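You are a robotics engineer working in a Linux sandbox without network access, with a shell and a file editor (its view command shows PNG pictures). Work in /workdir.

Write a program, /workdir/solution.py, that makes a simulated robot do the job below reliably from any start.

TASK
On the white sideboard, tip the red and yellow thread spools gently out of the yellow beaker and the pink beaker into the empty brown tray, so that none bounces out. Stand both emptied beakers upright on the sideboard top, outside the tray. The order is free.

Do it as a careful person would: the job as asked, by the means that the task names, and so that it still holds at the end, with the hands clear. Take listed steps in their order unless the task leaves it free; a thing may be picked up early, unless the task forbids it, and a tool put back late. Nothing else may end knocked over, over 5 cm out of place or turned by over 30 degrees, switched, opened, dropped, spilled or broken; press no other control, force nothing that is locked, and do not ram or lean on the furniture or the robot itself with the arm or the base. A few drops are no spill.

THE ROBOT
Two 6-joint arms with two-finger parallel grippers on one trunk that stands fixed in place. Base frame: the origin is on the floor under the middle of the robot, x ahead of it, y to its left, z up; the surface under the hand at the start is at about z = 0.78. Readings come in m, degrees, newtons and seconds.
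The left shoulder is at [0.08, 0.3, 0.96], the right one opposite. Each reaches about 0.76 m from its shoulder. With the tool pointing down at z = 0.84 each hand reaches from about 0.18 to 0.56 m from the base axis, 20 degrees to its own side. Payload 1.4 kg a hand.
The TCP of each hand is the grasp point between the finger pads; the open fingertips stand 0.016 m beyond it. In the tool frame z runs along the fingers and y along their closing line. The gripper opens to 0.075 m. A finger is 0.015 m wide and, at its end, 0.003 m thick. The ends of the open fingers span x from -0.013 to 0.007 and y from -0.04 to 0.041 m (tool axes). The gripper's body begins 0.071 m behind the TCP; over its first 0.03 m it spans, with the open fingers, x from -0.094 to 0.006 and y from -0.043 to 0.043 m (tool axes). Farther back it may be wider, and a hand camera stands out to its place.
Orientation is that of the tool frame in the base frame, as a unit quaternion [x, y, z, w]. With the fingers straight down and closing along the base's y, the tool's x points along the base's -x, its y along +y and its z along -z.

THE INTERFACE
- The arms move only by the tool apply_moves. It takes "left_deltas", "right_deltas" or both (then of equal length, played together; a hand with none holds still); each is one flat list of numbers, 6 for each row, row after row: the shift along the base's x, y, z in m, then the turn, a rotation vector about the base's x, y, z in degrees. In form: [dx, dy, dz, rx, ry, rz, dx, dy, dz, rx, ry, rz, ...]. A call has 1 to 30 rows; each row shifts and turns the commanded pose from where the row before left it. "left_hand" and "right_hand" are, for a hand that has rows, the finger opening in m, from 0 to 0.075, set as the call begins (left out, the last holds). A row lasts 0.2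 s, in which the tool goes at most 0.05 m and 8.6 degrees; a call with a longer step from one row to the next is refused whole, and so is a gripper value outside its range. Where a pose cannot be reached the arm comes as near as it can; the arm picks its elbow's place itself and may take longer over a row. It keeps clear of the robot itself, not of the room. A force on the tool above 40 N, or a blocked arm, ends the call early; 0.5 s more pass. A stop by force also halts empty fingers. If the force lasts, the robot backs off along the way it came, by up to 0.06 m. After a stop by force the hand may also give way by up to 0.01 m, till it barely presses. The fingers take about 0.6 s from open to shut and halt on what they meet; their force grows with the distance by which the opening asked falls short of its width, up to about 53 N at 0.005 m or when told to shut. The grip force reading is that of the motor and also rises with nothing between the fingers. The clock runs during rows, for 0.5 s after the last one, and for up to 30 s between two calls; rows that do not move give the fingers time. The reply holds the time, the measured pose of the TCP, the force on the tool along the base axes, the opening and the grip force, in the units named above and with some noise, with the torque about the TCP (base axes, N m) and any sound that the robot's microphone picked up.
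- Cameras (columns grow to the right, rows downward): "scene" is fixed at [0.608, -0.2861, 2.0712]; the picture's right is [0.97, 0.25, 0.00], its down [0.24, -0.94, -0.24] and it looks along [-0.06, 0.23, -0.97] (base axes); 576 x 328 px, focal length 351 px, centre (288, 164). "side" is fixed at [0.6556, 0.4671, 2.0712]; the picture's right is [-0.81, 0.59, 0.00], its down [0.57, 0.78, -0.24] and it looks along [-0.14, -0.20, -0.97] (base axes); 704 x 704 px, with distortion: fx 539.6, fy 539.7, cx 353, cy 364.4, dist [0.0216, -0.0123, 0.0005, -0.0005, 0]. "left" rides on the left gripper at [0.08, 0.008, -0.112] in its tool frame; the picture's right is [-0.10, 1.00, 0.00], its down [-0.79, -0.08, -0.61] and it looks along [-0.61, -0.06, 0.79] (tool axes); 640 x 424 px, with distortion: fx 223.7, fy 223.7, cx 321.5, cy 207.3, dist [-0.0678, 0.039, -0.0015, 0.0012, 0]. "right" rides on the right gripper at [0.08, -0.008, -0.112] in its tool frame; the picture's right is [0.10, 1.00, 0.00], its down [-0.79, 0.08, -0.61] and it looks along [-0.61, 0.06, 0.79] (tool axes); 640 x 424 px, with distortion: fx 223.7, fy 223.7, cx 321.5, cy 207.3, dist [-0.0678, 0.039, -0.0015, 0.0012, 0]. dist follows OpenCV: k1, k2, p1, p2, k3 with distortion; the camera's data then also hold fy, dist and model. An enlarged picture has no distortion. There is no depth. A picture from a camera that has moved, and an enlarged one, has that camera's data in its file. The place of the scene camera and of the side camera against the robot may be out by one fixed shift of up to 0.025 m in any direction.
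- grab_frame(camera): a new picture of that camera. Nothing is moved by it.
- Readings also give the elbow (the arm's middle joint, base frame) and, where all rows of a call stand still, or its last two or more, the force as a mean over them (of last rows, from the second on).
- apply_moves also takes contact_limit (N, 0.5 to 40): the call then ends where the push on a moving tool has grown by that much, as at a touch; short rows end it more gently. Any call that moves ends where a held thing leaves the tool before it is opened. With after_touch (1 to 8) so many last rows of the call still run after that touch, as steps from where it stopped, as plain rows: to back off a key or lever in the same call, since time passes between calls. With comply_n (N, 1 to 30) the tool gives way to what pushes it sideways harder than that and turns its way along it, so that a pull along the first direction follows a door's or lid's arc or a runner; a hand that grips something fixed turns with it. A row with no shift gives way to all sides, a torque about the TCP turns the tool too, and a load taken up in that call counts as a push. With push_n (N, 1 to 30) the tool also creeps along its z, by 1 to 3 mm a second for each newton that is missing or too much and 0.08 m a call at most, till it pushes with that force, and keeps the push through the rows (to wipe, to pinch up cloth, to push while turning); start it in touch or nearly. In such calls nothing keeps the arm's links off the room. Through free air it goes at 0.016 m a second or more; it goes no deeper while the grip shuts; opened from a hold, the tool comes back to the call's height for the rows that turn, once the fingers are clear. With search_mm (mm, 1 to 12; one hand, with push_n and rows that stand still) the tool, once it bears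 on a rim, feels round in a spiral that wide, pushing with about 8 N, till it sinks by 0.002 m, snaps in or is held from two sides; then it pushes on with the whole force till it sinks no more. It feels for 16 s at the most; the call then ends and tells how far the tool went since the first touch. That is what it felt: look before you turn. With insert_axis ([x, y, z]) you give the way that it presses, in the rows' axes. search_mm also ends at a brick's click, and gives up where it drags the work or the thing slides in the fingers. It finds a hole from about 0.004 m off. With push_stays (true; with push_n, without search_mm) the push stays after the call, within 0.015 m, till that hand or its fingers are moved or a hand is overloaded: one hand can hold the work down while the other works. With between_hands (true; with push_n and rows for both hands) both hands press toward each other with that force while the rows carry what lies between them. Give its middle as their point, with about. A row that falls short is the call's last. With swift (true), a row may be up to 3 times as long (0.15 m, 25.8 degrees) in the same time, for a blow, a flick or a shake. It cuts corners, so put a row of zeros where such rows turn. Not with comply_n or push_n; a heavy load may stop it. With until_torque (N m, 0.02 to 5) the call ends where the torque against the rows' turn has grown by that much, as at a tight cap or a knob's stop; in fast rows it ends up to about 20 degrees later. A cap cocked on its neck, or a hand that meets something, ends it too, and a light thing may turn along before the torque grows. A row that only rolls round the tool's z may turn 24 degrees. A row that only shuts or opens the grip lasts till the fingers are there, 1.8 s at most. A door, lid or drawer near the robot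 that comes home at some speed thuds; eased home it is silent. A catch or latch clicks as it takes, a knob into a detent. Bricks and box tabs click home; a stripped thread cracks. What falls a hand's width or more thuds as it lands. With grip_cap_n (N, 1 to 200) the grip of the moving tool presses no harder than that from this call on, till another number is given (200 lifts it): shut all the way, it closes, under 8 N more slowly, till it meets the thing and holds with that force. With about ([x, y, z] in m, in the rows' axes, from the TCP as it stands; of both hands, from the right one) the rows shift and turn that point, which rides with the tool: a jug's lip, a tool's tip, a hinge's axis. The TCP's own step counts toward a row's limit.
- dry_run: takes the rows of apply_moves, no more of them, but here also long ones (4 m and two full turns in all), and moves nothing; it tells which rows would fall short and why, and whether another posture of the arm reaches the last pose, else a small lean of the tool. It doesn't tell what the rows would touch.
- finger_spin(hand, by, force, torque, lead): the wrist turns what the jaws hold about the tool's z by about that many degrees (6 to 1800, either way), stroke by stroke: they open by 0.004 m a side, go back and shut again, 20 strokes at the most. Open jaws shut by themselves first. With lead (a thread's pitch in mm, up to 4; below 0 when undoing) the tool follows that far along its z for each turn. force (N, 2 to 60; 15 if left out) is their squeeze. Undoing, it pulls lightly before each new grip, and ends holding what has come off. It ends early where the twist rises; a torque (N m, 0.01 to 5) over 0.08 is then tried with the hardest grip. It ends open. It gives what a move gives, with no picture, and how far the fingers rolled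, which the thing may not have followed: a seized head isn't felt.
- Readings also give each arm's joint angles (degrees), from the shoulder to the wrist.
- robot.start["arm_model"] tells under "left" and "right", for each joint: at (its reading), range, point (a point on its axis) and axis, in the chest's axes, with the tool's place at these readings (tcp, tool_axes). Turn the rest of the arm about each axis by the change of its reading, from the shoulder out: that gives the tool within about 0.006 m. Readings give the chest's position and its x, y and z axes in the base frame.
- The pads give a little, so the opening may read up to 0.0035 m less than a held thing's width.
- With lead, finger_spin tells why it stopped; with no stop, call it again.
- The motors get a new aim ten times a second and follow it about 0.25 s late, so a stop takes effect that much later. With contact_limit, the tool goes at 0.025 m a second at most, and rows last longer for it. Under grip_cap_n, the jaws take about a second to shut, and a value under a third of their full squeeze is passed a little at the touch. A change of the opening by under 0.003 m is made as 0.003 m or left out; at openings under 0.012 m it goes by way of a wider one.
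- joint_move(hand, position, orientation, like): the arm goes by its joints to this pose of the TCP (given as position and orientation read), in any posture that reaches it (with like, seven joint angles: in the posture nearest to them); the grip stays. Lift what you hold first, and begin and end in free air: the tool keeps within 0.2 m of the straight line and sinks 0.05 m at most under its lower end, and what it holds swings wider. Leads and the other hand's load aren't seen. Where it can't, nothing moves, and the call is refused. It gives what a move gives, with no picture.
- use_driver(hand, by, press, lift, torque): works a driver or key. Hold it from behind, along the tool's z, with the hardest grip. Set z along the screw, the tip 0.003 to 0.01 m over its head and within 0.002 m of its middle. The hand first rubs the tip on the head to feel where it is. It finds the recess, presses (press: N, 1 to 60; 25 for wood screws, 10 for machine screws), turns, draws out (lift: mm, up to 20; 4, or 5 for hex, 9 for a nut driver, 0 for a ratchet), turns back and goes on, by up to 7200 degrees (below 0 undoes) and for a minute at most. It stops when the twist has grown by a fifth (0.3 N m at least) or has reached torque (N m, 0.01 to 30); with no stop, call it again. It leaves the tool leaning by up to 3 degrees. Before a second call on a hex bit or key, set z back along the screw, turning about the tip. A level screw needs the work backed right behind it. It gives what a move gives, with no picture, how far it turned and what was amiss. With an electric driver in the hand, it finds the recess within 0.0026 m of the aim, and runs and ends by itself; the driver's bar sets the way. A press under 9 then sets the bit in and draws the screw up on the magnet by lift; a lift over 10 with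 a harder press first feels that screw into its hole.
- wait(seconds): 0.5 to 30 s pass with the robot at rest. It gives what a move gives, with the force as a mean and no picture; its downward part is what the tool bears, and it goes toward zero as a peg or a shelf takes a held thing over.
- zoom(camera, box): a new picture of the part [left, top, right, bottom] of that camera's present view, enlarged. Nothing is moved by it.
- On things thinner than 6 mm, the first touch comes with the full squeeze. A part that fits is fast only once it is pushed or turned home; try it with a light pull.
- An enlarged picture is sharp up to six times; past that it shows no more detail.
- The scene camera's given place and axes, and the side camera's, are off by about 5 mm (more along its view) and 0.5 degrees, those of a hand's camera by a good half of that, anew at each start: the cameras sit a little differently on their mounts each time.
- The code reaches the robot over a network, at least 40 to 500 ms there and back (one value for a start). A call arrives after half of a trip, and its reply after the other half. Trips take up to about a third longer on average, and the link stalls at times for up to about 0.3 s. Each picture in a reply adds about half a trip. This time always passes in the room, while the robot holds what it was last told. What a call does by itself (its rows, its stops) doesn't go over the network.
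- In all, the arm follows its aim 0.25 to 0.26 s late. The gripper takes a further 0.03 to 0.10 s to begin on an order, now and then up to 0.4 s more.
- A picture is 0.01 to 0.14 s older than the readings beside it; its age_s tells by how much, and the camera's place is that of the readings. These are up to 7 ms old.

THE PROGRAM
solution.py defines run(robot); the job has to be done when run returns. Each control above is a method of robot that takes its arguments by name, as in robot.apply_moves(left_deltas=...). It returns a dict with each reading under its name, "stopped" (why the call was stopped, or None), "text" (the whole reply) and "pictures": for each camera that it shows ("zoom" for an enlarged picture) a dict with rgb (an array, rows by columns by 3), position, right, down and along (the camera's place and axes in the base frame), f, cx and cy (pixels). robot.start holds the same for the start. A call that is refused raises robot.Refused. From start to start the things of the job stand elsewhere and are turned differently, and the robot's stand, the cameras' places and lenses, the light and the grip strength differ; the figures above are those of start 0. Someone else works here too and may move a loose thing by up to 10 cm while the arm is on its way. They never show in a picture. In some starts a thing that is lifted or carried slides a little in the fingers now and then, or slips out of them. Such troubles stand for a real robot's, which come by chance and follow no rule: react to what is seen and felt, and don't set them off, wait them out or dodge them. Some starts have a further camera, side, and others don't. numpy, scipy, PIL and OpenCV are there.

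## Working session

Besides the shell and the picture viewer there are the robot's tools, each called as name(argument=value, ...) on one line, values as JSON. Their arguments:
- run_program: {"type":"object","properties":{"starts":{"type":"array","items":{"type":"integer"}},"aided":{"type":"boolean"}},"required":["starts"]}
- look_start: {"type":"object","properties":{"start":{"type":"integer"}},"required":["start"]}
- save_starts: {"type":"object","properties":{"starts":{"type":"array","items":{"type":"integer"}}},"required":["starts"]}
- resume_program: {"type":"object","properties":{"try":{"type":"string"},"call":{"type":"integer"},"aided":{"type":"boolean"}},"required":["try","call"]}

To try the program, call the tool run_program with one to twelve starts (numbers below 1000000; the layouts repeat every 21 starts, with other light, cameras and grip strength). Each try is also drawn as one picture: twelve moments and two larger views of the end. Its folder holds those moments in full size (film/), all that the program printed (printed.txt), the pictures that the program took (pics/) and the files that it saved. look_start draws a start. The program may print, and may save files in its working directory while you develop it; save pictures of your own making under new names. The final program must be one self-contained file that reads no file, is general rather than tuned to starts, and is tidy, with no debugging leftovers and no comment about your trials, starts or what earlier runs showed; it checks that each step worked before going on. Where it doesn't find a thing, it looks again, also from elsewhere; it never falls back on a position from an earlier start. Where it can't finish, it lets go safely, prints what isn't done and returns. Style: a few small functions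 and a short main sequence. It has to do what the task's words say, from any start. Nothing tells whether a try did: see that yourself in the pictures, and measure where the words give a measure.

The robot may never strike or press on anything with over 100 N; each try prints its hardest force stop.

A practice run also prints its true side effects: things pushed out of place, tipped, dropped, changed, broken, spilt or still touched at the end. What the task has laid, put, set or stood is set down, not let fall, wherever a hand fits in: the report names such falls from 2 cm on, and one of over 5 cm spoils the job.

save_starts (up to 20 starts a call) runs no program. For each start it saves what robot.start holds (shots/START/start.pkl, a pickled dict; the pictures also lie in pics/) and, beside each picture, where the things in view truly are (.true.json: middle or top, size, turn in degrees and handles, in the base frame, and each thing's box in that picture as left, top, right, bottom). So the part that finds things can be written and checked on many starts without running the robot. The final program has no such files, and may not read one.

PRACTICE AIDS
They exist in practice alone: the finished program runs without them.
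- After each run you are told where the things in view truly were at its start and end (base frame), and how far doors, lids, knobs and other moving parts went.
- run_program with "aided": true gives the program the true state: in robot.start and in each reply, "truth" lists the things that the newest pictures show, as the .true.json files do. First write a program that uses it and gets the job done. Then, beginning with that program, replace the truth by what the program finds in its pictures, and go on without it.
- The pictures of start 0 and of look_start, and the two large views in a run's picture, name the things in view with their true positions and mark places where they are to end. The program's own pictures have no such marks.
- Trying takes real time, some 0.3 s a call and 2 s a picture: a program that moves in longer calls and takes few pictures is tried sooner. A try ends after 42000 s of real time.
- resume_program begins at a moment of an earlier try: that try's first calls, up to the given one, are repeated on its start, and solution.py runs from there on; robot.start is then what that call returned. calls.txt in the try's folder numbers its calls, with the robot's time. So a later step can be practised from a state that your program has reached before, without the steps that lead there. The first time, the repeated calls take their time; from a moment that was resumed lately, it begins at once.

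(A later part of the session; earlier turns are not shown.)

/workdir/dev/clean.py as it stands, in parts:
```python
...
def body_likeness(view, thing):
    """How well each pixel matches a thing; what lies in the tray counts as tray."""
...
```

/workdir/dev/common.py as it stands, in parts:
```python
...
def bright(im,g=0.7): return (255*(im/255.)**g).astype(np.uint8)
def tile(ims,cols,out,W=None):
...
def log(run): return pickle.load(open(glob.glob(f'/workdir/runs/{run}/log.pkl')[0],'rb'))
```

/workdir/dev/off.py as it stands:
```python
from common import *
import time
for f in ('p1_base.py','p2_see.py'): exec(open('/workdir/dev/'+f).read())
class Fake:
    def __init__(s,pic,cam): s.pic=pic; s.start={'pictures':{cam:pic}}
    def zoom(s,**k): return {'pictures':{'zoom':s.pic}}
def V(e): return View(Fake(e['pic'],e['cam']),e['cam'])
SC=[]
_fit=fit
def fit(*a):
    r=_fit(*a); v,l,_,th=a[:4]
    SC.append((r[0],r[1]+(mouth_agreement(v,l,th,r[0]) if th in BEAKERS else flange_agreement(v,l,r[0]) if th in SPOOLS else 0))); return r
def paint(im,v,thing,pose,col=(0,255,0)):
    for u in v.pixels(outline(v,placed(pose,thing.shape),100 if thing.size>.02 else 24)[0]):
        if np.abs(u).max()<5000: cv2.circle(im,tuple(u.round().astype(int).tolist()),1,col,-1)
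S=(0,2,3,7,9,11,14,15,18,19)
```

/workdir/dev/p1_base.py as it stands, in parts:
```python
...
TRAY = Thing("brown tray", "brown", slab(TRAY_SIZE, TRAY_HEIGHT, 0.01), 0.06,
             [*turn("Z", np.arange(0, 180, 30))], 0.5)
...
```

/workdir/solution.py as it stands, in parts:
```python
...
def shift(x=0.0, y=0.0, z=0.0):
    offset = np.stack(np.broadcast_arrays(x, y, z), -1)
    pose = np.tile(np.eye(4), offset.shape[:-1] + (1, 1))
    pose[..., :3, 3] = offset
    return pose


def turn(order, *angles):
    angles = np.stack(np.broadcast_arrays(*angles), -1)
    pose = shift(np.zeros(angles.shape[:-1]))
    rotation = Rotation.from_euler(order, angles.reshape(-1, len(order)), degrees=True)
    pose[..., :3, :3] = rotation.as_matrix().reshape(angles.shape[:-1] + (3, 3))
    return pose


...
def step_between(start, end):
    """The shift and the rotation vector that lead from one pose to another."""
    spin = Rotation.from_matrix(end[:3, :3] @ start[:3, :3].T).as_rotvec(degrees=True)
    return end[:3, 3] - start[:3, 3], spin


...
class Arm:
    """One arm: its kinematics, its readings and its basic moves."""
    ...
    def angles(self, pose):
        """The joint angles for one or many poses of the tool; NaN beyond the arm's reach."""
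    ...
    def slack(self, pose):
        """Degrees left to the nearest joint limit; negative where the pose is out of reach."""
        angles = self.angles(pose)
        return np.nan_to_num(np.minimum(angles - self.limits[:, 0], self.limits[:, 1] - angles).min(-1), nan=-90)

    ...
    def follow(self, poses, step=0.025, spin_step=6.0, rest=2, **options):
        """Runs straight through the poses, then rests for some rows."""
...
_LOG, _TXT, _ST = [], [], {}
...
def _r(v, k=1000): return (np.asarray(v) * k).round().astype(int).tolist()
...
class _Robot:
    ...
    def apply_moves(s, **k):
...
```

run_program(starts=[20], aided=true)

```text
start 20: the program ran to its end; ended at 38 s after 9 calls; force stops 0; side effects: none; picture: runs/012_start20/film.png
truly, at the start (base frame, m): plastic beaker middle [0.52, -0.25, 0.823], turned 0.0 degrees; catch-all tray middle [0.504, -0.06, 0.8], turned 2.0 degrees; thread spool middle [0.52, -0.25, 0.809], turned 0.0 degrees; sideboard top top [0.652, 0.045, 0.78], turned -90.0 degrees; plastic beaker middle [0.52, 0.25, 0.823], turned 0.0 degrees; toothbrush middle [0.451, 0.41, 0.787], turned -30.0 degrees; hand sanitiser bottle middle [0.41, -0.495, 0.83], turned -60.0 degrees; hand wipes pack middle [0.505, 0.52, 0.85], turned -15.0 degrees; baby wipes pack middle [0.505, 0.52, 0.807], turned 160.0 degrees; baby oil bottle middle [0.6, -0.47, 0.868], turned 0.0 degrees; sticky notes pack middle [0.542, -0.017, 0.795], turned 92.0 degrees; cotton pads pack middle [0.695, 0.462, 0.825], turned -5.0 degrees; carved money toad middle [0.735, 0.35, 0.845], turned 0.0 degrees; ballpoint pen middle [0.45, 0.637, 0.784], turned 5.0 degrees; tape roll middle [0.71, 0.15, 0.792], turned 0.0 degrees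; card wallet case middle [0.73, -0.47, 0.791], turned 0.0 degrees
truly, at the end (base frame, m): plastic beaker middle [0.52, -0.25, 0.823], turned 0.0 degrees; catch-all tray middle [0.504, -0.06, 0.8], turned 2.0 degrees; thread spool middle [0.52, -0.25, 0.809], turned 0.0 degrees; sideboard top top [0.652, 0.045, 0.78], turned -90.0 degrees; plastic beaker middle [0.52, 0.25, 0.823], turned 0.0 degrees; hand sanitiser bottle middle [0.41, -0.495, 0.83], turned -60.0 degrees; ballpoint pen middle [0.45, 0.637, 0.784], turned 5.0 degrees; hand wipes pack middle [0.505, 0.52, 0.85], turned -15.0 degrees; toothbrush middle [0.451, 0.41, 0.787], turned -30.0 degrees; baby wipes pack middle [0.505, 0.52, 0.807], turned 160.0 degrees
truly, parts that move: sideboard near door turns from 0 (shut) to 100 (open) degrees: 0 at the start, 0 to 0 on the way, 0 at the end; sideboard top drawer slides from 0 (shut) to 363 (open) mm: 0 at the start, 0 to 0 on the way, 0 at the end
slack [42.0, 41.0, 40.0, 38.0, 37.0, 35.0, 34.0, 33.0, 31.0, 30.0, 28.0, 27.0, 25.0, 24.0, 23.0, 21.0, 20.0, 18.0, 17.0, 16.0, 14.0, 13.0, 11.0, 10.0, 8.0, 7.0, 6.0, 4.0, 4.0]
CALL 30 ["left joints allow a turn about the tool's z of: [60.0, -180.0]"] [-3.7, 22.4, 0.0, 68.6, 67.4, 98.3, -54.1]
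CALL 26 ["left joints allow a turn about the tool's z of: [20.0, 0.0]"] [53.0, 56.3, 0.0, 28.0, 83.8, 104.8, -95.0]
lag [0, 2, 8] [-53. -33.  14.  98.  15.  95.]
slack [4.0, 6.0, 7.0, 8.0, 10.0, 11.0, 13.0, 14.0, 16.0, 17.0, 18.0, 20.0, 21.0, 23.0, 24.0, 25.0, 27.0, 28.0, 30.0, 31.0, 33.0, 34.0, 35.0, 37.0, 38.0, 40.0, 41.0, 42.0, 42.0]
CALL 30 ["left joints allow a turn about the tool's z of: [70.0, -170.0]"] [-18.3, 14.7, 0.0, 78.5, 63.4, 97.1, -44.7]
CALL 26 ["left joints allow a turn about the tool's z of: [120.0, -120.0]"] [-80.0, -22.5, 0.0, 122.0, 45.8, 90.1, -0.5]
lag [-1, 1, 0] [  80. -113.  109.   59.   -0.    0.]
```

```bash
cd /workdir/dev && cp /tmp/keep.py ../solution.py && cat >> ../solution.py <<'E'

def run(robot):
    _ST['robot'] = r = _Robot(robot)
    arm = Arm(r, 'left')
    def am(**k):
        x = _Robot.apply_moves(r, **k); print('CALL', len(k['left_deltas']) // 6, [l for l in x['text'].split('\n') if not l.startswith(('left_', 'right_', 'chest', 'clock', 'left joints allow'))], x['stopped']); return x
    r.apply_moves = am
    def go(*poses):
        arm.follow(poses); print('slack', arm.slack(np.array(poses)).round(), 'lag', _r((arm.pose - arm.command)[:3, 3]), step_between(arm.command, arm.pose)[1].round(), arm.angles(arm.pose).round())
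    home = shift(0, 0, 0.08) @ arm.pose
    go(home)
    go(shift(0.22) @ home, home)
    go(shift(0.14) @ home)
    go(shift(0.16) @ home)
    go(shift(0.18) @ home)
    go(shift(0.22) @ home)
    go(home)
    go(home @ turn('Z', 135))
    go(home)
E
```

```text
(no output)
```

run_program(starts=[20])

```text
start 20: the program ran to its end; ended at 20 s after 9 calls; force stops 0; side effects: none; picture: runs/013_start20/film.png
truly, at the start (base frame, m): plastic beaker middle [0.52, -0.25, 0.823], turned 0.0 degrees; catch-all tray middle [0.504, -0.06, 0.8], turned 2.0 degrees; thread spool middle [0.52, -0.25, 0.809], turned 0.0 degrees; sideboard top top [0.652, 0.045, 0.78], turned -90.0 degrees; plastic beaker middle [0.52, 0.25, 0.823], turned 0.0 degrees; toothbrush middle [0.451, 0.41, 0.787], turned -30.0 degrees; hand sanitiser bottle middle [0.41, -0.495, 0.83], turned -60.0 degrees; hand wipes pack middle [0.505, 0.52, 0.85], turned -15.0 degrees; baby wipes pack middle [0.505, 0.52, 0.807], turned 160.0 degrees; baby oil bottle middle [0.6, -0.47, 0.868], turned 0.0 degrees; sticky notes pack middle [0.542, -0.017, 0.795], turned 92.0 degrees; cotton pads pack middle [0.695, 0.462, 0.825], turned -5.0 degrees; carved money toad middle [0.735, 0.35, 0.845], turned 0.0 degrees; ballpoint pen middle [0.45, 0.637, 0.784], turned 5.0 degrees; tape roll middle [0.71, 0.15, 0.792], turned 0.0 degrees; card wallet case middle [0.73, -0.47, 0.791], turned 0.0 degrees
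truly, at the end (base frame, m): plastic beaker middle [0.52, -0.25, 0.823], turned 0.0 degrees; catch-all tray middle [0.504, -0.06, 0.8], turned 2.0 degrees; thread spool middle [0.52, -0.25, 0.809], turned 0.0 degrees; sideboard top top [0.652, 0.045, 0.78], turned -90.0 degrees; plastic beaker middle [0.52, 0.25, 0.823], turned 0.0 degrees; hand sanitiser bottle middle [0.41, -0.495, 0.83], turned -60.0 degrees; baby oil bottle middle [0.6, -0.47, 0.868], turned 0.0 degrees; toothbrush middle [0.451, 0.41, 0.787], turned -30.0 degrees; sticky notes pack middle [0.542, -0.017, 0.795], turned 92.0 degrees; hand wipes pack middle [0.505, 0.52, 0.85], turned -15.0 degrees; baby wipes pack middle [0.505, 0.52, 0.807], turned 160.0 degrees; card wallet case middle [0.73, -0.47, 0.791], turned 0.0 degrees; sideboard near door middle [0.403, -0.365, 0.48], turned to 0.0 degrees (shut 0.0, open 100.0); ballpoint pen middle [0.45, 0.637, 0.784], turned 5.0 degrees
truly, parts that move: sideboard near door turns from 0 (shut) to 100 (open) degrees: 0 at the start, 0 to 0 on the way, 0 at the end
CALL 6 [] None
slack [11.] lag [-1, 0, -5] [0. 1. 0.] [ -0. -65.  65.  91.   0.   0.]
CALL 20 ['left hand out of reach, approached as far as the arm can: row 3 (row 3: joint 4 at its end (1 is at the shoulder); short by 0.007 m and 0.0 degrees)'] None
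slack [-90.  11.] lag [67, 0, 3] [-0. -0. -0.] [ -0. -47.  35. 102.   0.   0.]
CALL 8 ['left hand out of reach, approached as far as the arm can: row 1 (row 1: joint 4 at its end (1 is at the shoulder); short by 0.021 m and 0.0 degrees)'] None
slack [-90.] lag [-70, 0, 1] [-0. -1. -0.] [ -0. -47.  34. 101.   0.   0.]
CALL 3 ['left hand out of reach, approached as far as the arm can: row 1 (row 1: joint 4 at its end (1 is at the shoulder); short by 0.017 m and 0.0 degrees)'] None
slack [-90.] lag [-88, 0, 1] [-0. -1. -0.] [ -0. -46.  33. 102.   0.   0.]
CALL 3 ['left hand out of reach, approached as far as the arm can: row 1 (row 1: joint 4 at its end (1 is at the shoulder); short by 0.019 m and 0.0 degrees)'] None
slack [-90.] lag [-107, 0, 0] [-0. -1. -0.] [ -0. -46.  33. 102.   0.   0.]
CALL 4 ['left hand out of reach, approached as far as the arm can: row 1 (row 1: joint 4 at its end (1 is at the shoulder); short by 0.016 m and 0.0 degrees)'] None
slack [-90.] lag [-145, 0, -1] [-0. -1. -0.] [ -0. -46.  33. 101.   0.   0.]
CALL 11 [] None
slack [11.] lag [-141, -1, -4] [-0. -1. -0.] [ -1. -98. 102.  84.   0.   0.]
CALL 25 ['left hand out of reach, approached as far as the arm can: row 23 (row 23: joint 6 at its end (1 is at the shoulder); short by 0.001 m and 6.0 degrees)'] None
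slack [-12.] lag [-141, -3, -3] [-1.  0.  6.] [ -12. -112.  113.   90.   -0.  117.]
CALL 25 [] None
slack [11.] lag [-146, -1, -5] [-0. -0.  6.] [  0. -99. 103.  85.   0.  -5.]
```

```bash
cd /workdir && grep "tip \|MOVED\|plan at" runs/010_start13/log.txt | tail -12 | cut -c1-130; grep -h "tip " runs/010_start17/log.txt | head -7 | cut -c1-130; grep -h "sight_tray brown" runs/010_start{2,6,13,16,17}/log.txt | cut -c1-110; cd dev; python3 - <<'E'
from off import *
ims=[]
for run,i in (('010_start20',1),('010_start2',2),('010_start16',2)):
    e=log(run)[i]; v=V(e); im=bright(e['pic']['rgb']).copy(); SC.clear()
    if e['fits'][0][1] is not None: paint(im,v,TRAY,e['fits'][0][1])
    ims+= [im]
    if i==1: lk=(body_likeness(v,TRAY)*255).astype(np.uint8)
tile([ims[0],lk,*ims[1:]],2,'t.png',W=620)
E
```

```text
  plan at [436, 23] head -80 lip [32, 31, 41, 52, 63, 74] slack 5
  plan at [436, 23] head -80 lip [34, 33, 40, 51, 62, 73, 86] slack 3
  plan at [436, 23] head -80 lip [38, 36, 46, 57, 68, 78, 90] slack 1
  tip 104 true 101 lag 1,2,4 off [-2, 6, 0] spool (17, 107) f [0.9, -0.6, 0.6]
  tip 110 true 108 lag 1,0,5 off [-2, 4, 0] spool (17, 113) f [1.9, 0.3, 3.1]
  tip 116 true 114 lag 2,1,5 off [-1, 2, 0] spool (100, 90) f [0.5, -0.2, 4.7]
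  tip 122 true 120 lag 2,0,4 off [0, 0, 0] spool (113, 90) f [-0.5, 0.3, 5.7]
  tip 128 true 127 lag 1,0,4 off [2, -2, 0] spool (125, 138) f [-0.5, -1.4, 6.3]
  tip 134 true 133 lag 1,0,3 off [0, -5, -2] spool (126, 137) f [-0.8, -1.4, 5.7]
  MOVED call 80 catch-all tray [1, 4, 0]
  MOVED call 80 sticky notes pack [1, 3, 0]
  tip 141 true 140 lag -1,0,2 off [-1, -10, -3] spool (128, 136) f [0.2, -1.4, 5.8]
  tip 104 true 100 lag 1,-2,8 off [0, 1, 5] spool (17, 105) f [1.0, -0.1, 1.5]
  tip 110 true 106 lag -1,1,-4 off [-2, 3, 14] spool (18, 111) f [-5.7, 0.8, 0.0]
  tip 116 true 112 lag -1,-1,1 off [-3, 2, 18] spool (175, 90) f [-7.1, 1.3, 0.3]
  tip 122 true 118 lag 0,0,0 off [-1, 3, 17] spool (172, 90) f [-4.0, 0.4, 0.0]
  tip 128 true 124 lag -1,-1,0 off [-2, 3, 17] spool (177, 90) f [-6.5, 0.6, 0.6]
  tip 134 true 130 lag 0,0,-1 off [-2, 3, 16] spool (179, 90) f [-6.8, 0.5, 2.2]
  tip 141 true 137 lag 1,-1,1 off [-1, 3, 17] spool (183, 90) f [-0.6, -0.9, 0.8]
  #2 c7 left look/sight_tray brown tray 0.61 [555, -44, 795] tilt 2 err [-8, -3, -5] true tilt 0
  #16 c51 right look/sight_tray brown tray 0.86 [567, -54, 792] tilt 3 err [4, -13, -8] true tilt 0
  #2 c7 left look/sight_tray brown tray 0.61 [562, -76, 802] tilt 1 err [11, -9, 2] true tilt 0
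  #16 c51 right look/sight_tray brown tray 0.88 [555, -63, 798] tilt 1 err [4, 4, -2] true tilt 0
  #2 c7 left look/sight_tray brown tray 0.77 [495, 37, 799] tilt 0 err [-2, 0, -1] true tilt 0
  #16 c53 right look/sight_tray brown tray 0.98 [493, 40, 791] tilt 1 err [-4, 3, -9] true tilt 0
  #2 c7 left look/sight_tray brown tray 0.68 [519, -94, 810] tilt 4 err [18, -23, 10] true tilt 0
  #16 c51 right look/sight_tray brown tray 0.87 [513, -65, 805] tilt 0 err [12, 6, 5] true tilt 0
  #2 c7 left look/sight_tray brown tray 0.80 [518, 29, 797] tilt 1 err [-1, 0, -3] true tilt 0
  #16 c52 right look/sight_tray brown tray 0.87 [509, 27, 791] tilt 1 err [-10, -2, -9] true tilt 0
```

View /workdir/dev/t.png

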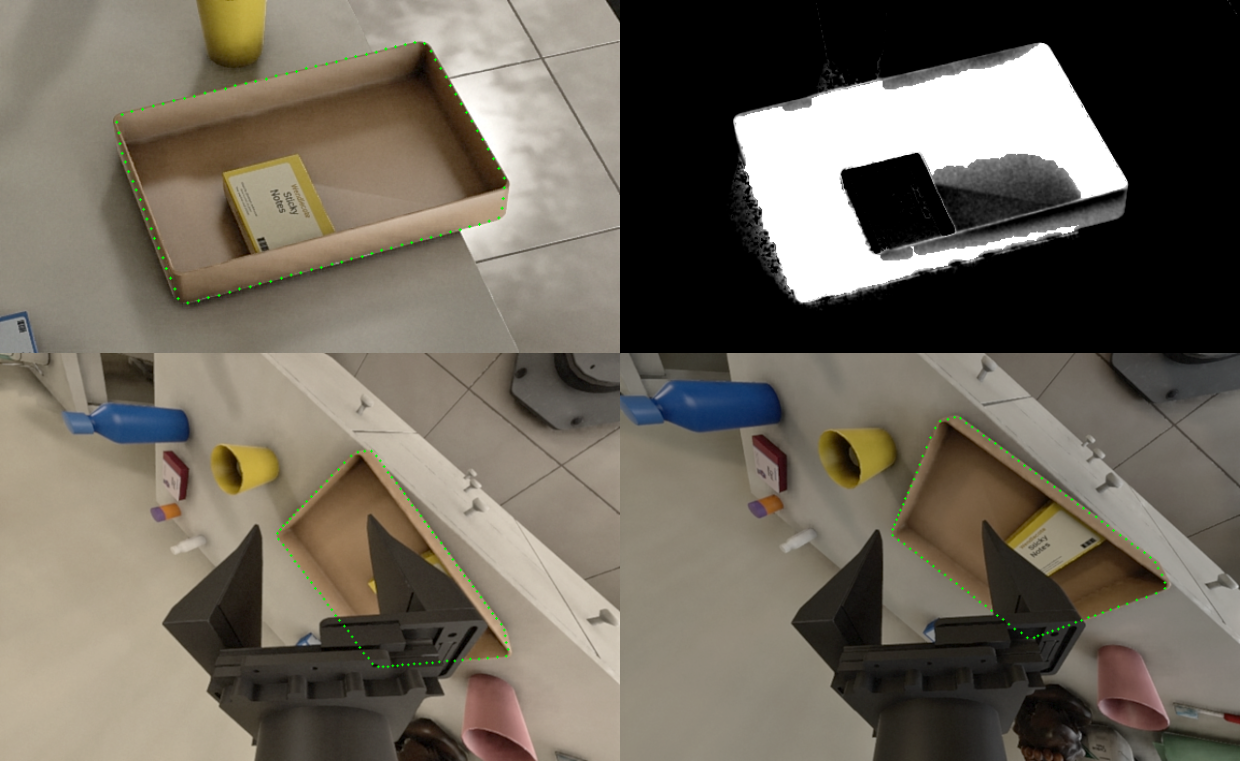

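```bash
cd /workdir/dev && cat build.sh && cat p1_base.py p2_see.py
```

```text
cd /workdir/dev; cat p1_base.py p2_see.py p3_arm.py p4_job.py > clean.py
if [ "$1" = final ]; then cp clean.py ../solution.py; else cat clean.py tail.py > ../solution.py; fi
python3 -c "exec(open('/workdir/solution.py').read())" && wc -l clean.py && awk 'length>120{print FILENAME": "FNR}' clean.py
"""Tips the thread spools out of two beakers into the tray and stands the beakers back on the sideboard.

Poses are 4 x 4 matrices in the base frame, lengths are in metres and angles in degrees.
The fixed cameras give the layout; the hand's own camera guides every grip, pour and set-down.
"""
from collections import Counter
from dataclasses import dataclass

import cv2
import numpy as np
from numpy.linalg import inv, norm
from scipy import ndimage
from scipy.spatial.transform import Rotation

TOP = 0.78
BEAKER_HEIGHT, FOOT_RADIUS, RIM_RADIUS = 0.085, 0.027, 0.0345
SPOOL_RADIUS, THREAD_LENGTH = 0.0135, 0.043
TRAY_SIZE, TRAY_HEIGHT, TRAY_WALL, TRAY_FLOOR = np.array([0.30, 0.20]), 0.04, 0.008, 0.004
OPEN, GRIP_FORCE = 0.075, 15
MOST_STEPS = 40
UP = np.array([0.0, 0.0, 1.0])

CELL = 0.004
GRID = np.stack(np.meshgrid(np.arange(0.2, 0.95, CELL), np.arange(-0.6, 0.6, CELL), indexing="ij"), -1)
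WORK_AREA = (np.abs(GRID - [0.53, 0]) < [0.23, 0.5]).all(-1)

# Lowest hue, highest hue and least saturation, relative to the sideboard's white.
COLOURS = {"yellow": (66, 105, 0.3), "pink": (-70, 22, 0.13), "brown": (18, 59, 0.21), "red": (-15, 27, 0.4)}


class Trouble(Exception):
    """A step didn't go as planned."""


# Geometry

def unit(vector):
    return vector / norm(vector, axis=-1, keepdims=True)


def heading_of(vector):
    return np.degrees(np.arctan2(vector[..., 1], vector[..., 0]))


def shift(x=0.0, y=0.0, z=0.0):
    offset = np.stack(np.broadcast_arrays(x, y, z), -1)
    pose = np.tile(np.eye(4), offset.shape[:-1] + (1, 1))
    pose[..., :3, 3] = offset
    return pose


def turn(order, *angles):
    angles = np.stack(np.broadcast_arrays(*angles), -1)
    pose = shift(np.zeros(angles.shape[:-1]))
    rotation = Rotation.from_euler(order, angles.reshape(-1, len(order)), degrees=True)
    pose[..., :3, :3] = rotation.as_matrix().reshape(angles.shape[:-1] + (3, 3))
    return pose


def pose_of(position, rotation):
    pose = shift(*position)
    pose[:3, :3] = rotation.as_matrix()
    return pose


def placed(pose, points):
    return points @ np.swapaxes(pose[..., :3, :3], -1, -2) + pose[..., None, :3, 3]


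def step_between(start, end):
    """The shift and the rotation vector that lead from one pose to another."""
    spin = Rotation.from_matrix(end[:3, :3] @ start[:3, :3].T).as_rotvec(degrees=True)
    return end[:3, 3] - start[:3, 3], spin


def close(first, second, metres, degrees):
    offset, spin = step_between(first, second)
    return norm(offset) < metres and norm(spin) < degrees


def upright(pose):
    return pose[2, 2] > 0.95


def combinations(*choices):
    return [values.ravel() for values in np.meshgrid(*choices, indexing="ij")]


def ring(radius, height, count):
    angles = np.linspace(0, 2 * np.pi, count, endpoint=False)
    return np.stack([radius * np.cos(angles), radius * np.sin(angles), np.full(count, height)], 1)


def cone(foot, top, length, rings=2, count=32):
    return np.vstack([ring(*level, count) for level in np.linspace([foot, -length / 2], [top, length / 2], rings)])


def slab(size, height, rounding):
    corners = placed(turn("Z", 11.25), ring(rounding, 0, 16))
    edge = corners + np.sign(corners) * [*(size / 2 - rounding), 0]
    return np.vstack([edge - UP * height / 2, edge + UP * height / 2])


def level(height):
    return np.dstack([GRID, np.full(GRID.shape[:2], height)])


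def cells(points):
    index = np.round((points[..., :2] - GRID[0, 0]) / CELL).astype(int)
    return np.clip(index[..., 0], 0, GRID.shape[0] - 1), np.clip(index[..., 1], 0, GRID.shape[1] - 1)


def hull_mask(shape, pixels):
    hull = cv2.convexHull(np.clip(pixels, -3000, 3000).round().astype(np.int32))
    return cv2.fillConvexPoly(np.zeros(shape, np.uint8), hull, 1) > 0


def footprint(points):
    return hull_mask(GRID.shape[:2], (points[:, 1::-1] - GRID[0, 0, ::-1]) / CELL)


def distance_from(mask):
    return ndimage.distance_transform_edt(~mask) * CELL if mask.any() else np.ones(mask.shape)


def clearance(poses, points, heights):
    """How far the points stay above a height map, for each pose."""
    points = placed(poses, points)
    return (points[..., 2] - heights[cells(points)]).min(-1)


# The things of the job and the hand

@dataclass(eq=False)
class Thing:
    name: str
    colour: str
    shape: np.ndarray  # points of its convex hull, about its middle
    size: float        # about a third of its width
    rests: list        # the turns in which it may rest
    sure: float = 0.6  # the score from which a fit counts as a find

    def swollen(self, by):
        return self.shape + by * unit(self.shape)


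LYING = 90 - np.degrees(np.arctan2(RIM_RADIUS - FOOT_RADIUS, BEAKER_HEIGHT))
TRAY = Thing("brown tray", "brown", slab(TRAY_SIZE, TRAY_HEIGHT, 0.01), 0.06,
             [*turn("Z", np.arange(0, 180, 30))], 0.5)
BEAKERS = [Thing(colour + " beaker", colour, cone(FOOT_RADIUS, RIM_RADIUS, BEAKER_HEIGHT), 0.022,
                 [np.eye(4), *turn("ZY", np.arange(0, 360, 45), LYING)]) for colour in ("pink", "yellow")]
SPOOLS = [Thing(colour + " spool", colour, cone(SPOOL_RADIUS, SPOOL_RADIUS, THREAD_LENGTH), 0.01,
                [np.eye(4), *turn("ZY", np.arange(0, 180, 45), 90)]) for colour in ("yellow", "red")]
SPOOL_END = Thing("spool end", "white", cone(0.014, 0.014, 0.003), 0.009, [np.eye(4)], 0.8)

# Points on the outside of the gripper, its camera and the wrist, in the tool frame.
FINGERS = np.array([(x, side * y, z) for side in (-1, 1) for x, y, z in (
    (0.007, 0.04, 0.016), (-0.013, 0.04, 0.016), (0.006, 0.045, -0.005), (0.006, 0.05, -0.025),
    (0.006, 0.055, -0.045), (0.006, 0.06, -0.065), (-0.029, 0.042, -0.012), (-0.045, 0.045, -0.04),
    (-0.07, 0.05, -0.058), (-0.094, 0.055, -0.066), (-0.094, 0.033, -0.066))])
CAMERA = np.array([(x, side * y, z) for side in (-1, 1) for x, y, z in (
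    (0.102, 0.018, -0.118), (0.088, 0.018, -0.136), (0.075, 0.018, -0.105), (0.05, 0.008, -0.12))])
WRIST = np.vstack([ring(0.05, -0.071, 8), ring(0.033, -0.13, 6), ring(0.07, -0.17, 12)]) - [0.044, 0, 0]
HAND = np.vstack([FINGERS, CAMERA, WRIST])
# What hides the view of the hand's camera: each finger with its inner face, and the gripper's body.
GRIPPER_PARTS = [*(np.vstack([finger, finger * [1, 0, 1] + finger[0] * [0, 0.8, 0]]) for finger in np.split(FINGERS, 2)),
                 np.array(combinations([0.006, -0.094], [-0.04, 0.04], [-0.063, -0.1])).T]

# The tool pointing along x with its camera underneath, and the grips that follow from it in a thing's frame.
LEVEL = turn("Y", 90)
SIDE_GRIP = shift(z=0.06 - BEAKER_HEIGHT / 2) @ turn("Y", 26) @ LEVEL
TOP_GRIPS = LEVEL @ turn("YZ", *combinations([-15, 0, 15], [0, 180]))
SPOOL_GRIPS = np.vstack([TOP_GRIPS, turn("Y", 90) @ TOP_GRIPS]) @ shift(z=-0.007)


def resting(thing, x, y, rest, floor=TOP):
    """The pose of a thing that rests on the floor with its middle above x, y."""
    return shift(x, y, floor - placed(rest, thing.shape)[..., 2].min(-1)) @ rest


# Seeing

def sample(image, pixels):
    return cv2.remap(image, np.clip(pixels, -9, 9999).astype(np.float32), None, cv2.INTER_LINEAR)


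def camera_pose(picture):
    axes = np.transpose([picture["right"], picture["down"], picture["along"]])
    return pose_of(picture["position"], Rotation.from_matrix(axes))


def project(picture, points):
    local = (points - picture["position"]) @ np.transpose([picture["right"], picture["down"], picture["along"]])
    return local[..., :2] / np.maximum(local[..., 2:], 0.01) * picture["f"] + [picture["cx"], picture["cy"]]


def smoothed(picture):
    return cv2.GaussianBlur(picture["rgb"].astype(np.float32), (0, 0), 0.7) + 6


def colours_of(picture):
    """Red over green, green over blue and brightness, as logarithms."""
    rgb = smoothed(picture)
    return np.log(np.dstack([rgb[..., :2] / rgb[..., 1:], rgb.max(-1)]))


def white_among(colours):
    """The commonest of the brighter colours."""
    colours = colours[colours[:, 2] >= np.median(colours[:, 2])]
    white = np.median(colours, 0)
    for _ in range(3):
        apart = norm(colours[:, :2] - white[:2], axis=-1)
        white = np.median(colours[apart <= np.median(apart)], 0)
    return white


class View:
    """A new picture of a camera, or of the part that shows some points, in colours relative to the sideboard."""

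    def __init__(self, robot, camera, points=None):
        whole = robot.start["pictures"][camera]
        size = whole["rgb"].shape[1::-1]
        box = np.r_[0, 0, size]
        if points is not None:
            pixels = project(whole, points)
            part = np.clip(np.r_[pixels.min(0), pixels.max(0)], 0, size * 2)
            box = part if min(part[2:] - part[:2]) > 30 else box
        self.camera = camera
        self.picture = robot.zoom(camera=camera, box=box.round().astype(int).tolist())["pictures"]["zoom"]
        self.position = np.array(self.picture["position"])
        # How far the sideboard's height and level may seem to be off.
        self.doubt = (0.015, 4, 4) if camera in ("left", "right") else (0.004, 0.5, 0.5)
        self.tones = np.sqrt(smoothed(self.picture))
        colours = colours_of(self.picture)
        cast = white_among(colours_of(whole).reshape(-1, 3))
        top = self.at(colours, level(TOP))[WORK_AREA & (GRID[..., 0] > 0.46)]
        top = top[(top[:, 2] > 0) & (norm(top[:, :2] - cast[:2], axis=-1) < 0.15)]
        colours -= white_among(top) if len(top) > 500 else np.r_[cast[:2], np.percentile(colours[..., 2], 75)]
        self.hue, self.saturation, self.value = heading_of(colours), norm(colours[..., :2], axis=-1), colours[..., 2]

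    def pixels(self, points):
        return project(self.picture, points)

    def at(self, image, points):
        return sample(image, self.pixels(points))

    def mask(self, points):
        return hull_mask(self.value.shape, self.pixels(points))

    def likeness(self, colour):
        """How well each pixel matches a colour, from 0 to 1."""
        if colour == "white":
            margins = [1 - self.saturation / 0.2, (self.value + 0.6) / 0.3]
        else:
            low, high, least = COLOURS[colour]
            within = np.radians(np.minimum(self.hue - low, high - self.hue)) * self.saturation
            margins = [within / 0.08, self.saturation / least - 1, (self.value + 1.9) / 0.5]
        return np.clip(0.5 + np.min(margins, 0), 0, 1).astype(np.float32)


def body_likeness(view, thing):
    """How well each pixel matches a thing; what lies in the tray counts as tray."""
    likeness = view.likeness(thing.colour)
    if thing is TRAY:
        solid = cv2.morphologyEx((likeness > 0.5).astype(np.uint8), cv2.MORPH_CLOSE, np.ones((7, 7)))
        likeness[ndimage.binary_erosion(ndimage.binary_fill_holes(solid), iterations=2)] = 1
    return likeness


def outline(view, points, count=96):
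    """Spots spread evenly along the outline of a convex body, and their outward normals in the picture."""
    pixels = view.pixels(points)
    hull = cv2.convexHull(pixels.astype(np.float32), returnPoints=False).ravel()
    following = np.roll(hull, -1)
    sides = pixels[following] - pixels[hull]
    ends = np.r_[0, np.cumsum(norm(sides, axis=1))]
    along = np.interp((np.arange(count) + 0.5) / count * ends[-1], ends, np.arange(len(ends)))
    side, part = along.astype(int), along[:, None] % 1
    return points[hull[side]] * (1 - part) + points[following[side]] * part, unit(sides[side, ::-1] * [1, -1])


def nearest_edges(view, likeness, visible, pixels, normals, width, grain):
    """For each pixel: how far out along its normal the colour ends, how clearly, and whether it is in view."""
    reach = int(2 * width / grain) + 6
    steps = np.arange(-reach, reach + 1) * grain / 2
    lines = pixels[:, None] + steps[:, None] * normals[:, None]
    seen = ndimage.minimum_filter1d(sample(visible, lines) > 0.99, 5, axis=1)
    span = max(6, reach // 3)
    fall = ndimage.correlate1d(sample(likeness, lines), np.sign(np.arange(span, -span - 1, -1)) / span, axis=1)
    sharpness = norm(np.gradient(sample(view.tones, lines), axis=1), axis=-1)
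    edge = np.maximum(fall, 0) * np.sqrt(sharpness) * seen * np.exp(-0.5 * (steps / width) ** 2)
    best = edge.argmax(1)
    trust = np.clip(2 * fall[np.arange(len(best)), best] - 0.4, 0, 1) * (edge.max(1) > 0)
    return steps[best], trust, seen[:, reach]


def fit(view, likeness, visible, thing, pose, leeway, pivot):
    """Moves a thing till its outline lies on the edges of its colour; gives the pose and the share that does."""
    scale, moved = np.r_[leeway[:3], np.radians(leeway[3:])], np.zeros(6)
    per_metre = view.picture["f"] / norm(pose[:3, 3] - view.position)
    grain = max(1.0, 0.0007 * per_metre)
    for width in np.geomspace(max(thing.size * per_metre, 3 * grain), 3 * grain, 8):
        spots, normals = outline(view, placed(pose, thing.shape))
        pixels = view.pixels(spots)
        gaps, trust, seen = nearest_edges(view, likeness, visible, pixels, normals, width, grain)
        weights = trust / (1 + (3 * gaps / width) ** 2) / (3 * grain) ** 2
        middle = pose[:3, 3] if pivot is None else pivot
        axes = np.eye(3) if thing is TRAY else np.eye(3) - np.outer(pose[:3, 2], pose[:3, 2])
        motions = np.vstack([np.eye(3)[:, None] + 0 * spots, np.cross(axes[:, None], spots - middle)])
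        slopes = ((view.pixels(spots + 1e-5 * motions) - pixels) * normals).sum(-1) / 1e-5 * scale[:, None]
        step = np.linalg.solve(slopes * weights @ slopes.T + np.eye(6), slopes @ (weights * gaps) - moved)
        moved += step
        offset, spin = np.split(step * scale, 2)
        pose = pose_of(middle + offset, Rotation.from_rotvec(spin @ axes)) @ shift(*-middle) @ pose
    least_in_view = 0.3 if pivot is not None else 0.7
    return pose, (trust * (np.abs(gaps) <= 2 * grain)).sum() / max(seen.sum(), least_in_view * len(seen))


def mouth_agreement(view, likeness, beaker, pose):
    """A bonus if a beaker is dark where this pose puts its mouth, less a penalty if its wall is off colour."""
    points = placed(pose, beaker.shape)
    rim = points[len(points) // 2:]
    body = cv2.erode(view.mask(points).astype(np.uint8), np.ones((5, 5))) > 0
    if body.sum() < 20:
        return -1.0
    mouth = view.mask(rim)[body] & ((view.position - rim[0]) @ pose[:3, 2] > 0)
    dark = view.value[body] < np.percentile(view.value[body], 90) - 0.8
    darkness = (2.0 * mouth - 1) @ dark / max(dark.sum(), 0.1 * len(dark))
    return 0.15 * darkness - 0.5 * ((1 - likeness[body]) * ~mouth).mean()


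def flange_agreement(view, likeness, pose):
    """A bonus if the thread's colour fills a spool in this pose and stops at both flanges, else a penalty."""
    facing = unit(placed(inv(pose), view.position[None])[0] * [1, 1, 0]) * SPOOL_RADIUS
    heights = np.array([[-0.027, -0.025, -0.023], [-0.012, 0, 0.012], [0.023, 0.025, 0.027]])
    first, thread, last = view.at(likeness, placed(pose, facing + heights[..., None] * UP)).min(1)
    return 0.5 * min(thread, 1 - first, 1 - last) - 0.4


def best_fit(view, thing, guesses, leeway, least=0.45, hidden=False, pivot=None):
    """The best pose that fitting from the guesses leads to, or None if the picture bears none of them out."""
    likeness = body_likeness(view, thing)
    visible = np.ones_like(likeness) - hidden
    best, best_score = None, least
    for guess in guesses:
        pose, score = fit(view, likeness, visible, thing, guess, leeway, pivot)
        if thing in BEAKERS:
            score += mouth_agreement(view, likeness, thing, pose)
        if thing in SPOOLS:
            score += flange_agreement(view, likeness, pose)
        if score > best_score:
            best, best_score = pose, score
    return best


def find(view, thing, region, hidden=False, floor=TOP):
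    """Looks for a thing, in any way that it may rest, at the strongest patches of its colour in a region."""
    colour = view.at(body_likeness(view, thing) * ~np.asarray(hidden), level(floor + min(thing.size, 0.02) * 1.5))
    smooth = ndimage.gaussian_filter(colour * region, thing.size / CELL)
    peaks = (smooth == ndimage.maximum_filter(smooth, int(3 * thing.size / CELL))) & (smooth > 0.25)
    places = GRID[peaks][np.argsort(-smooth[peaks])[:8]]
    slants = (places - view.position[:2]) / (view.position[2] - floor)
    places = np.vstack([places, (places - thing.size * slants)[norm(slants, axis=-1) > 0.5]])
    guesses = [resting(thing, x, y, rest, floor) for x, y in places for rest in thing.rests]
    return best_fit(view, thing, guesses, (0.03, 0.03, *view.doubt, 25), thing.sure, hidden)
```

```bash
cd /workdir/dev && cat p3_arm.py
```

```text
# Moving

class Arm:
    """One arm: its kinematics, its readings and its basic moves."""

    def __init__(self, robot, side):
        self.robot, self.side = robot, side
        model = robot.start["arm_model"][side]
        used = np.any(model["axis"], axis=1)
        joints = np.array(model["point"])[used] + robot.start["chest position"]
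        tool = pose_of(np.add(model["tcp"], robot.start["chest position"]),
                       Rotation.from_matrix(np.transpose(model["tool_axes"])))
        wrist = joints[5] + tool[:3, 2] * ((joints[4] - joints[5]) @ tool[:3, 2])
        self.base = np.r_[joints[0, :2], joints[1, 2]]
        self.links = norm(np.diff([self.base, *joints[1:4], wrist], axis=0), axis=1)
        self.wrist = shift(*placed(inv(tool), wrist[None])[0]) @ inv(LEVEL)
        angles = self.angles(tool)
        link = turn("ZY", angles[0], angles[1:4].sum())[:3]
        axes = np.array([UP, link[:, 1], link[:, 1], link[:, 1], link[:, 2], tool[:3, 2]])
        signs = np.sign((np.array(model["axis"])[used] * axes).sum(1))
        spans = np.array(model["range"])[used] - np.array(model["at"])[used, None]
        self.limits = np.sort(angles[:, None] + signs[:, None] * spans, axis=1)
        self.limits[2, 0] = max(self.limits[2, 0], 10.0)
        self.read(robot.start)
        self.mount = inv(self.pose) @ camera_pose(robot.start["pictures"][side])
        self.command, self.aim_off, self.shut = self.pose, np.zeros(3), False
        self.parking = shift(*self.base) @ turn("Z", 80 if side == "left" else -80) @ shift(0.27, 0, 0.04)
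        self.parking = self.parking @ turn("Y", 55) @ LEVEL

    def angles(self, pose):
        """The joint angles for one or many poses of the tool; NaN beyond the arm's reach."""
        offset, upper, fore, hand = self.links
        wrist = shift(*-self.base) @ pose @ self.wrist
        swing = heading_of(wrist[..., :3, 3])
        wrist = turn("Z", -swing) @ wrist
        pitch = (np.arctan2(-wrist[..., 2, 0], wrist[..., 0, 0]) + np.pi / 2) % (2 * np.pi) - np.pi / 2
        yaw = np.arcsin(np.clip(wrist[..., 1, 0], -1, 1))
        roll = np.arctan2(-wrist[..., 1, 2], wrist[..., 1, 1])
        ahead, below = wrist[..., 0, 3] - offset - hand * np.cos(pitch), -wrist[..., 2, 3] - hand * np.sin(pitch)
        cosine = (ahead ** 2 + below ** 2 - upper ** 2 - fore ** 2) / (2 * upper * fore)
        elbow = np.arccos(np.where(np.abs(cosine) < 1, cosine, np.nan))
        shoulder = np.arctan2(below, ahead) - np.arctan2(fore * np.sin(elbow), upper + fore * np.cos(elbow))
        return np.stack([swing, *np.degrees([shoulder, elbow, pitch - shoulder - elbow, yaw, roll])], -1)

    def pose_at(self, angles):
        pose = shift(*self.base) @ turn("Z", angles[0])
        for length, pitch in zip(self.links, [0, *angles[1:4]]):
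            pose = pose @ turn("Y", pitch) @ shift(length)
        return pose @ turn("ZX", *angles[4:]) @ inv(self.wrist)

    def slack(self, pose):
        """Degrees left to the nearest joint limit; negative where the pose is out of reach."""
        angles = self.angles(pose)
        return np.nan_to_num(np.minimum(angles - self.limits[:, 0], self.limits[:, 1] - angles).min(-1), nan=-90)

    def heading_to(self, pose):
        return heading_of(pose[..., :3, 3] - self.base)

    def lookout(self, x, y):
        """A pose from which the hand's camera looks down at a place on the sideboard."""
        place = shift(x, y, TOP)
        return place @ turn("Z", self.heading_to(place)) @ shift(-0.1, 0, 0.19) @ turn("Y", 60) @ LEVEL

    def read(self, reply):
        self.pose = pose_of(reply[self.side + "_position"], Rotation.from_quat(reply[self.side + "_orientation"]))
        self.width = reply[self.side + "_width"]

    def look(self):
        view = View(self.robot, self.side)
        self.pose = camera_pose(view.picture) @ inv(self.mount)
        return view

    def follow(self, poses, step=0.025, spin_step=6.0, rest=2, **options):
        """Runs straight through the poses, then rests for some rows."""
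        rows, last = [], self.command
        for pose in poses:
            offset, spin = step_between(last, pose)
            count = int(max(norm(offset) / step, norm(spin) / spin_step)) + 1
            rows += [np.r_[offset, spin] / count] * count
            last = pose
        rows += [np.zeros(6)] * rest
        for first in range(0, len(rows), 30):
            deltas = np.ravel(rows[first:first + 30]).tolist()
            reply = self.robot.apply_moves(**{self.side + "_deltas": deltas}, **options)
            self.read(reply)
            if reply["stopped"]:
                self.command, self.aim_off = self.pose, np.zeros(3)
                raise Trouble(f"the {self.side} arm was stopped: {reply['stopped']}")
        self.command = last

    def glide(self, poses, step=0.012, spin_step=4.0):
        """Goes to one pose after the other and aims each off by what the soft joints fell short of the last."""
        for pose in poses:
            self.follow([shift(*self.aim_off) @ pose], step, spin_step)
            self.aim_off = np.clip(self.aim_off + 0.7 * (pose - self.pose)[:3, 3], -0.015, 0.015)

    def travel(self, goal, heights=TOP, points=HAND):
        """Turns all joints evenly to a pose; on the way the hand doesn't dip, and its points stay above the heights."""
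        start, end = self.angles(self.command), self.angles(goal)
        if np.isnan(start + end).any():
            path = np.array([self.command, goal])
        else:
            count = int(np.abs(end - start).max() / 5) + 2
            path = np.array([self.pose_at(angles) for angles in np.linspace(start, end, count)])
        lowest = placed(path[[0, -1]], points)[..., 2].min()
        lifts = np.maximum(-clearance(path, points, np.maximum(heights, np.full(WORK_AREA.shape, lowest))), 0)
        self.aim_off = np.zeros(3)
        speeds = (0.025, 6.0) if self.shut else (0.04, 8.0)
        self.follow([*shift(z=ndimage.maximum_filter1d(lifts, 3)) @ path, goal], *speeds)

    def lower(self, depth):
        """Sinks by that much at most, till what the hand holds stands on something."""
        try:
            self.follow([shift(z=-depth) @ self.command], step=0.003, contact_limit=6)
        except Trouble:
            pass

    def grip(self):
        self.shut = True
        self.follow([], rest=8, grip_cap_n=GRIP_FORCE, **{self.side + "_hand": 0.0})

    def holding(self):
        """Whether the fingers, told once more to shut, stop on something."""
        if self.shut:
            self.grip()
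        return self.shut and self.width > 0.015

    def release(self):
        """Opens the fingers and draws them back."""
        if self.shut:
            self.shut = False
            self.follow([], rest=4, **{self.side + "_hand": OPEN})
        self.follow([self.command @ shift(z=-0.07)], step=0.012, rest=0)

    def parked(self):
        return close(self.command, self.parking, 0.01, 2)

    def park(self):
        """Takes the empty hand up and aside, out of the cameras' view."""
        if not self.parked():
            self.travel(self.parking, TOP + 0.12)
```

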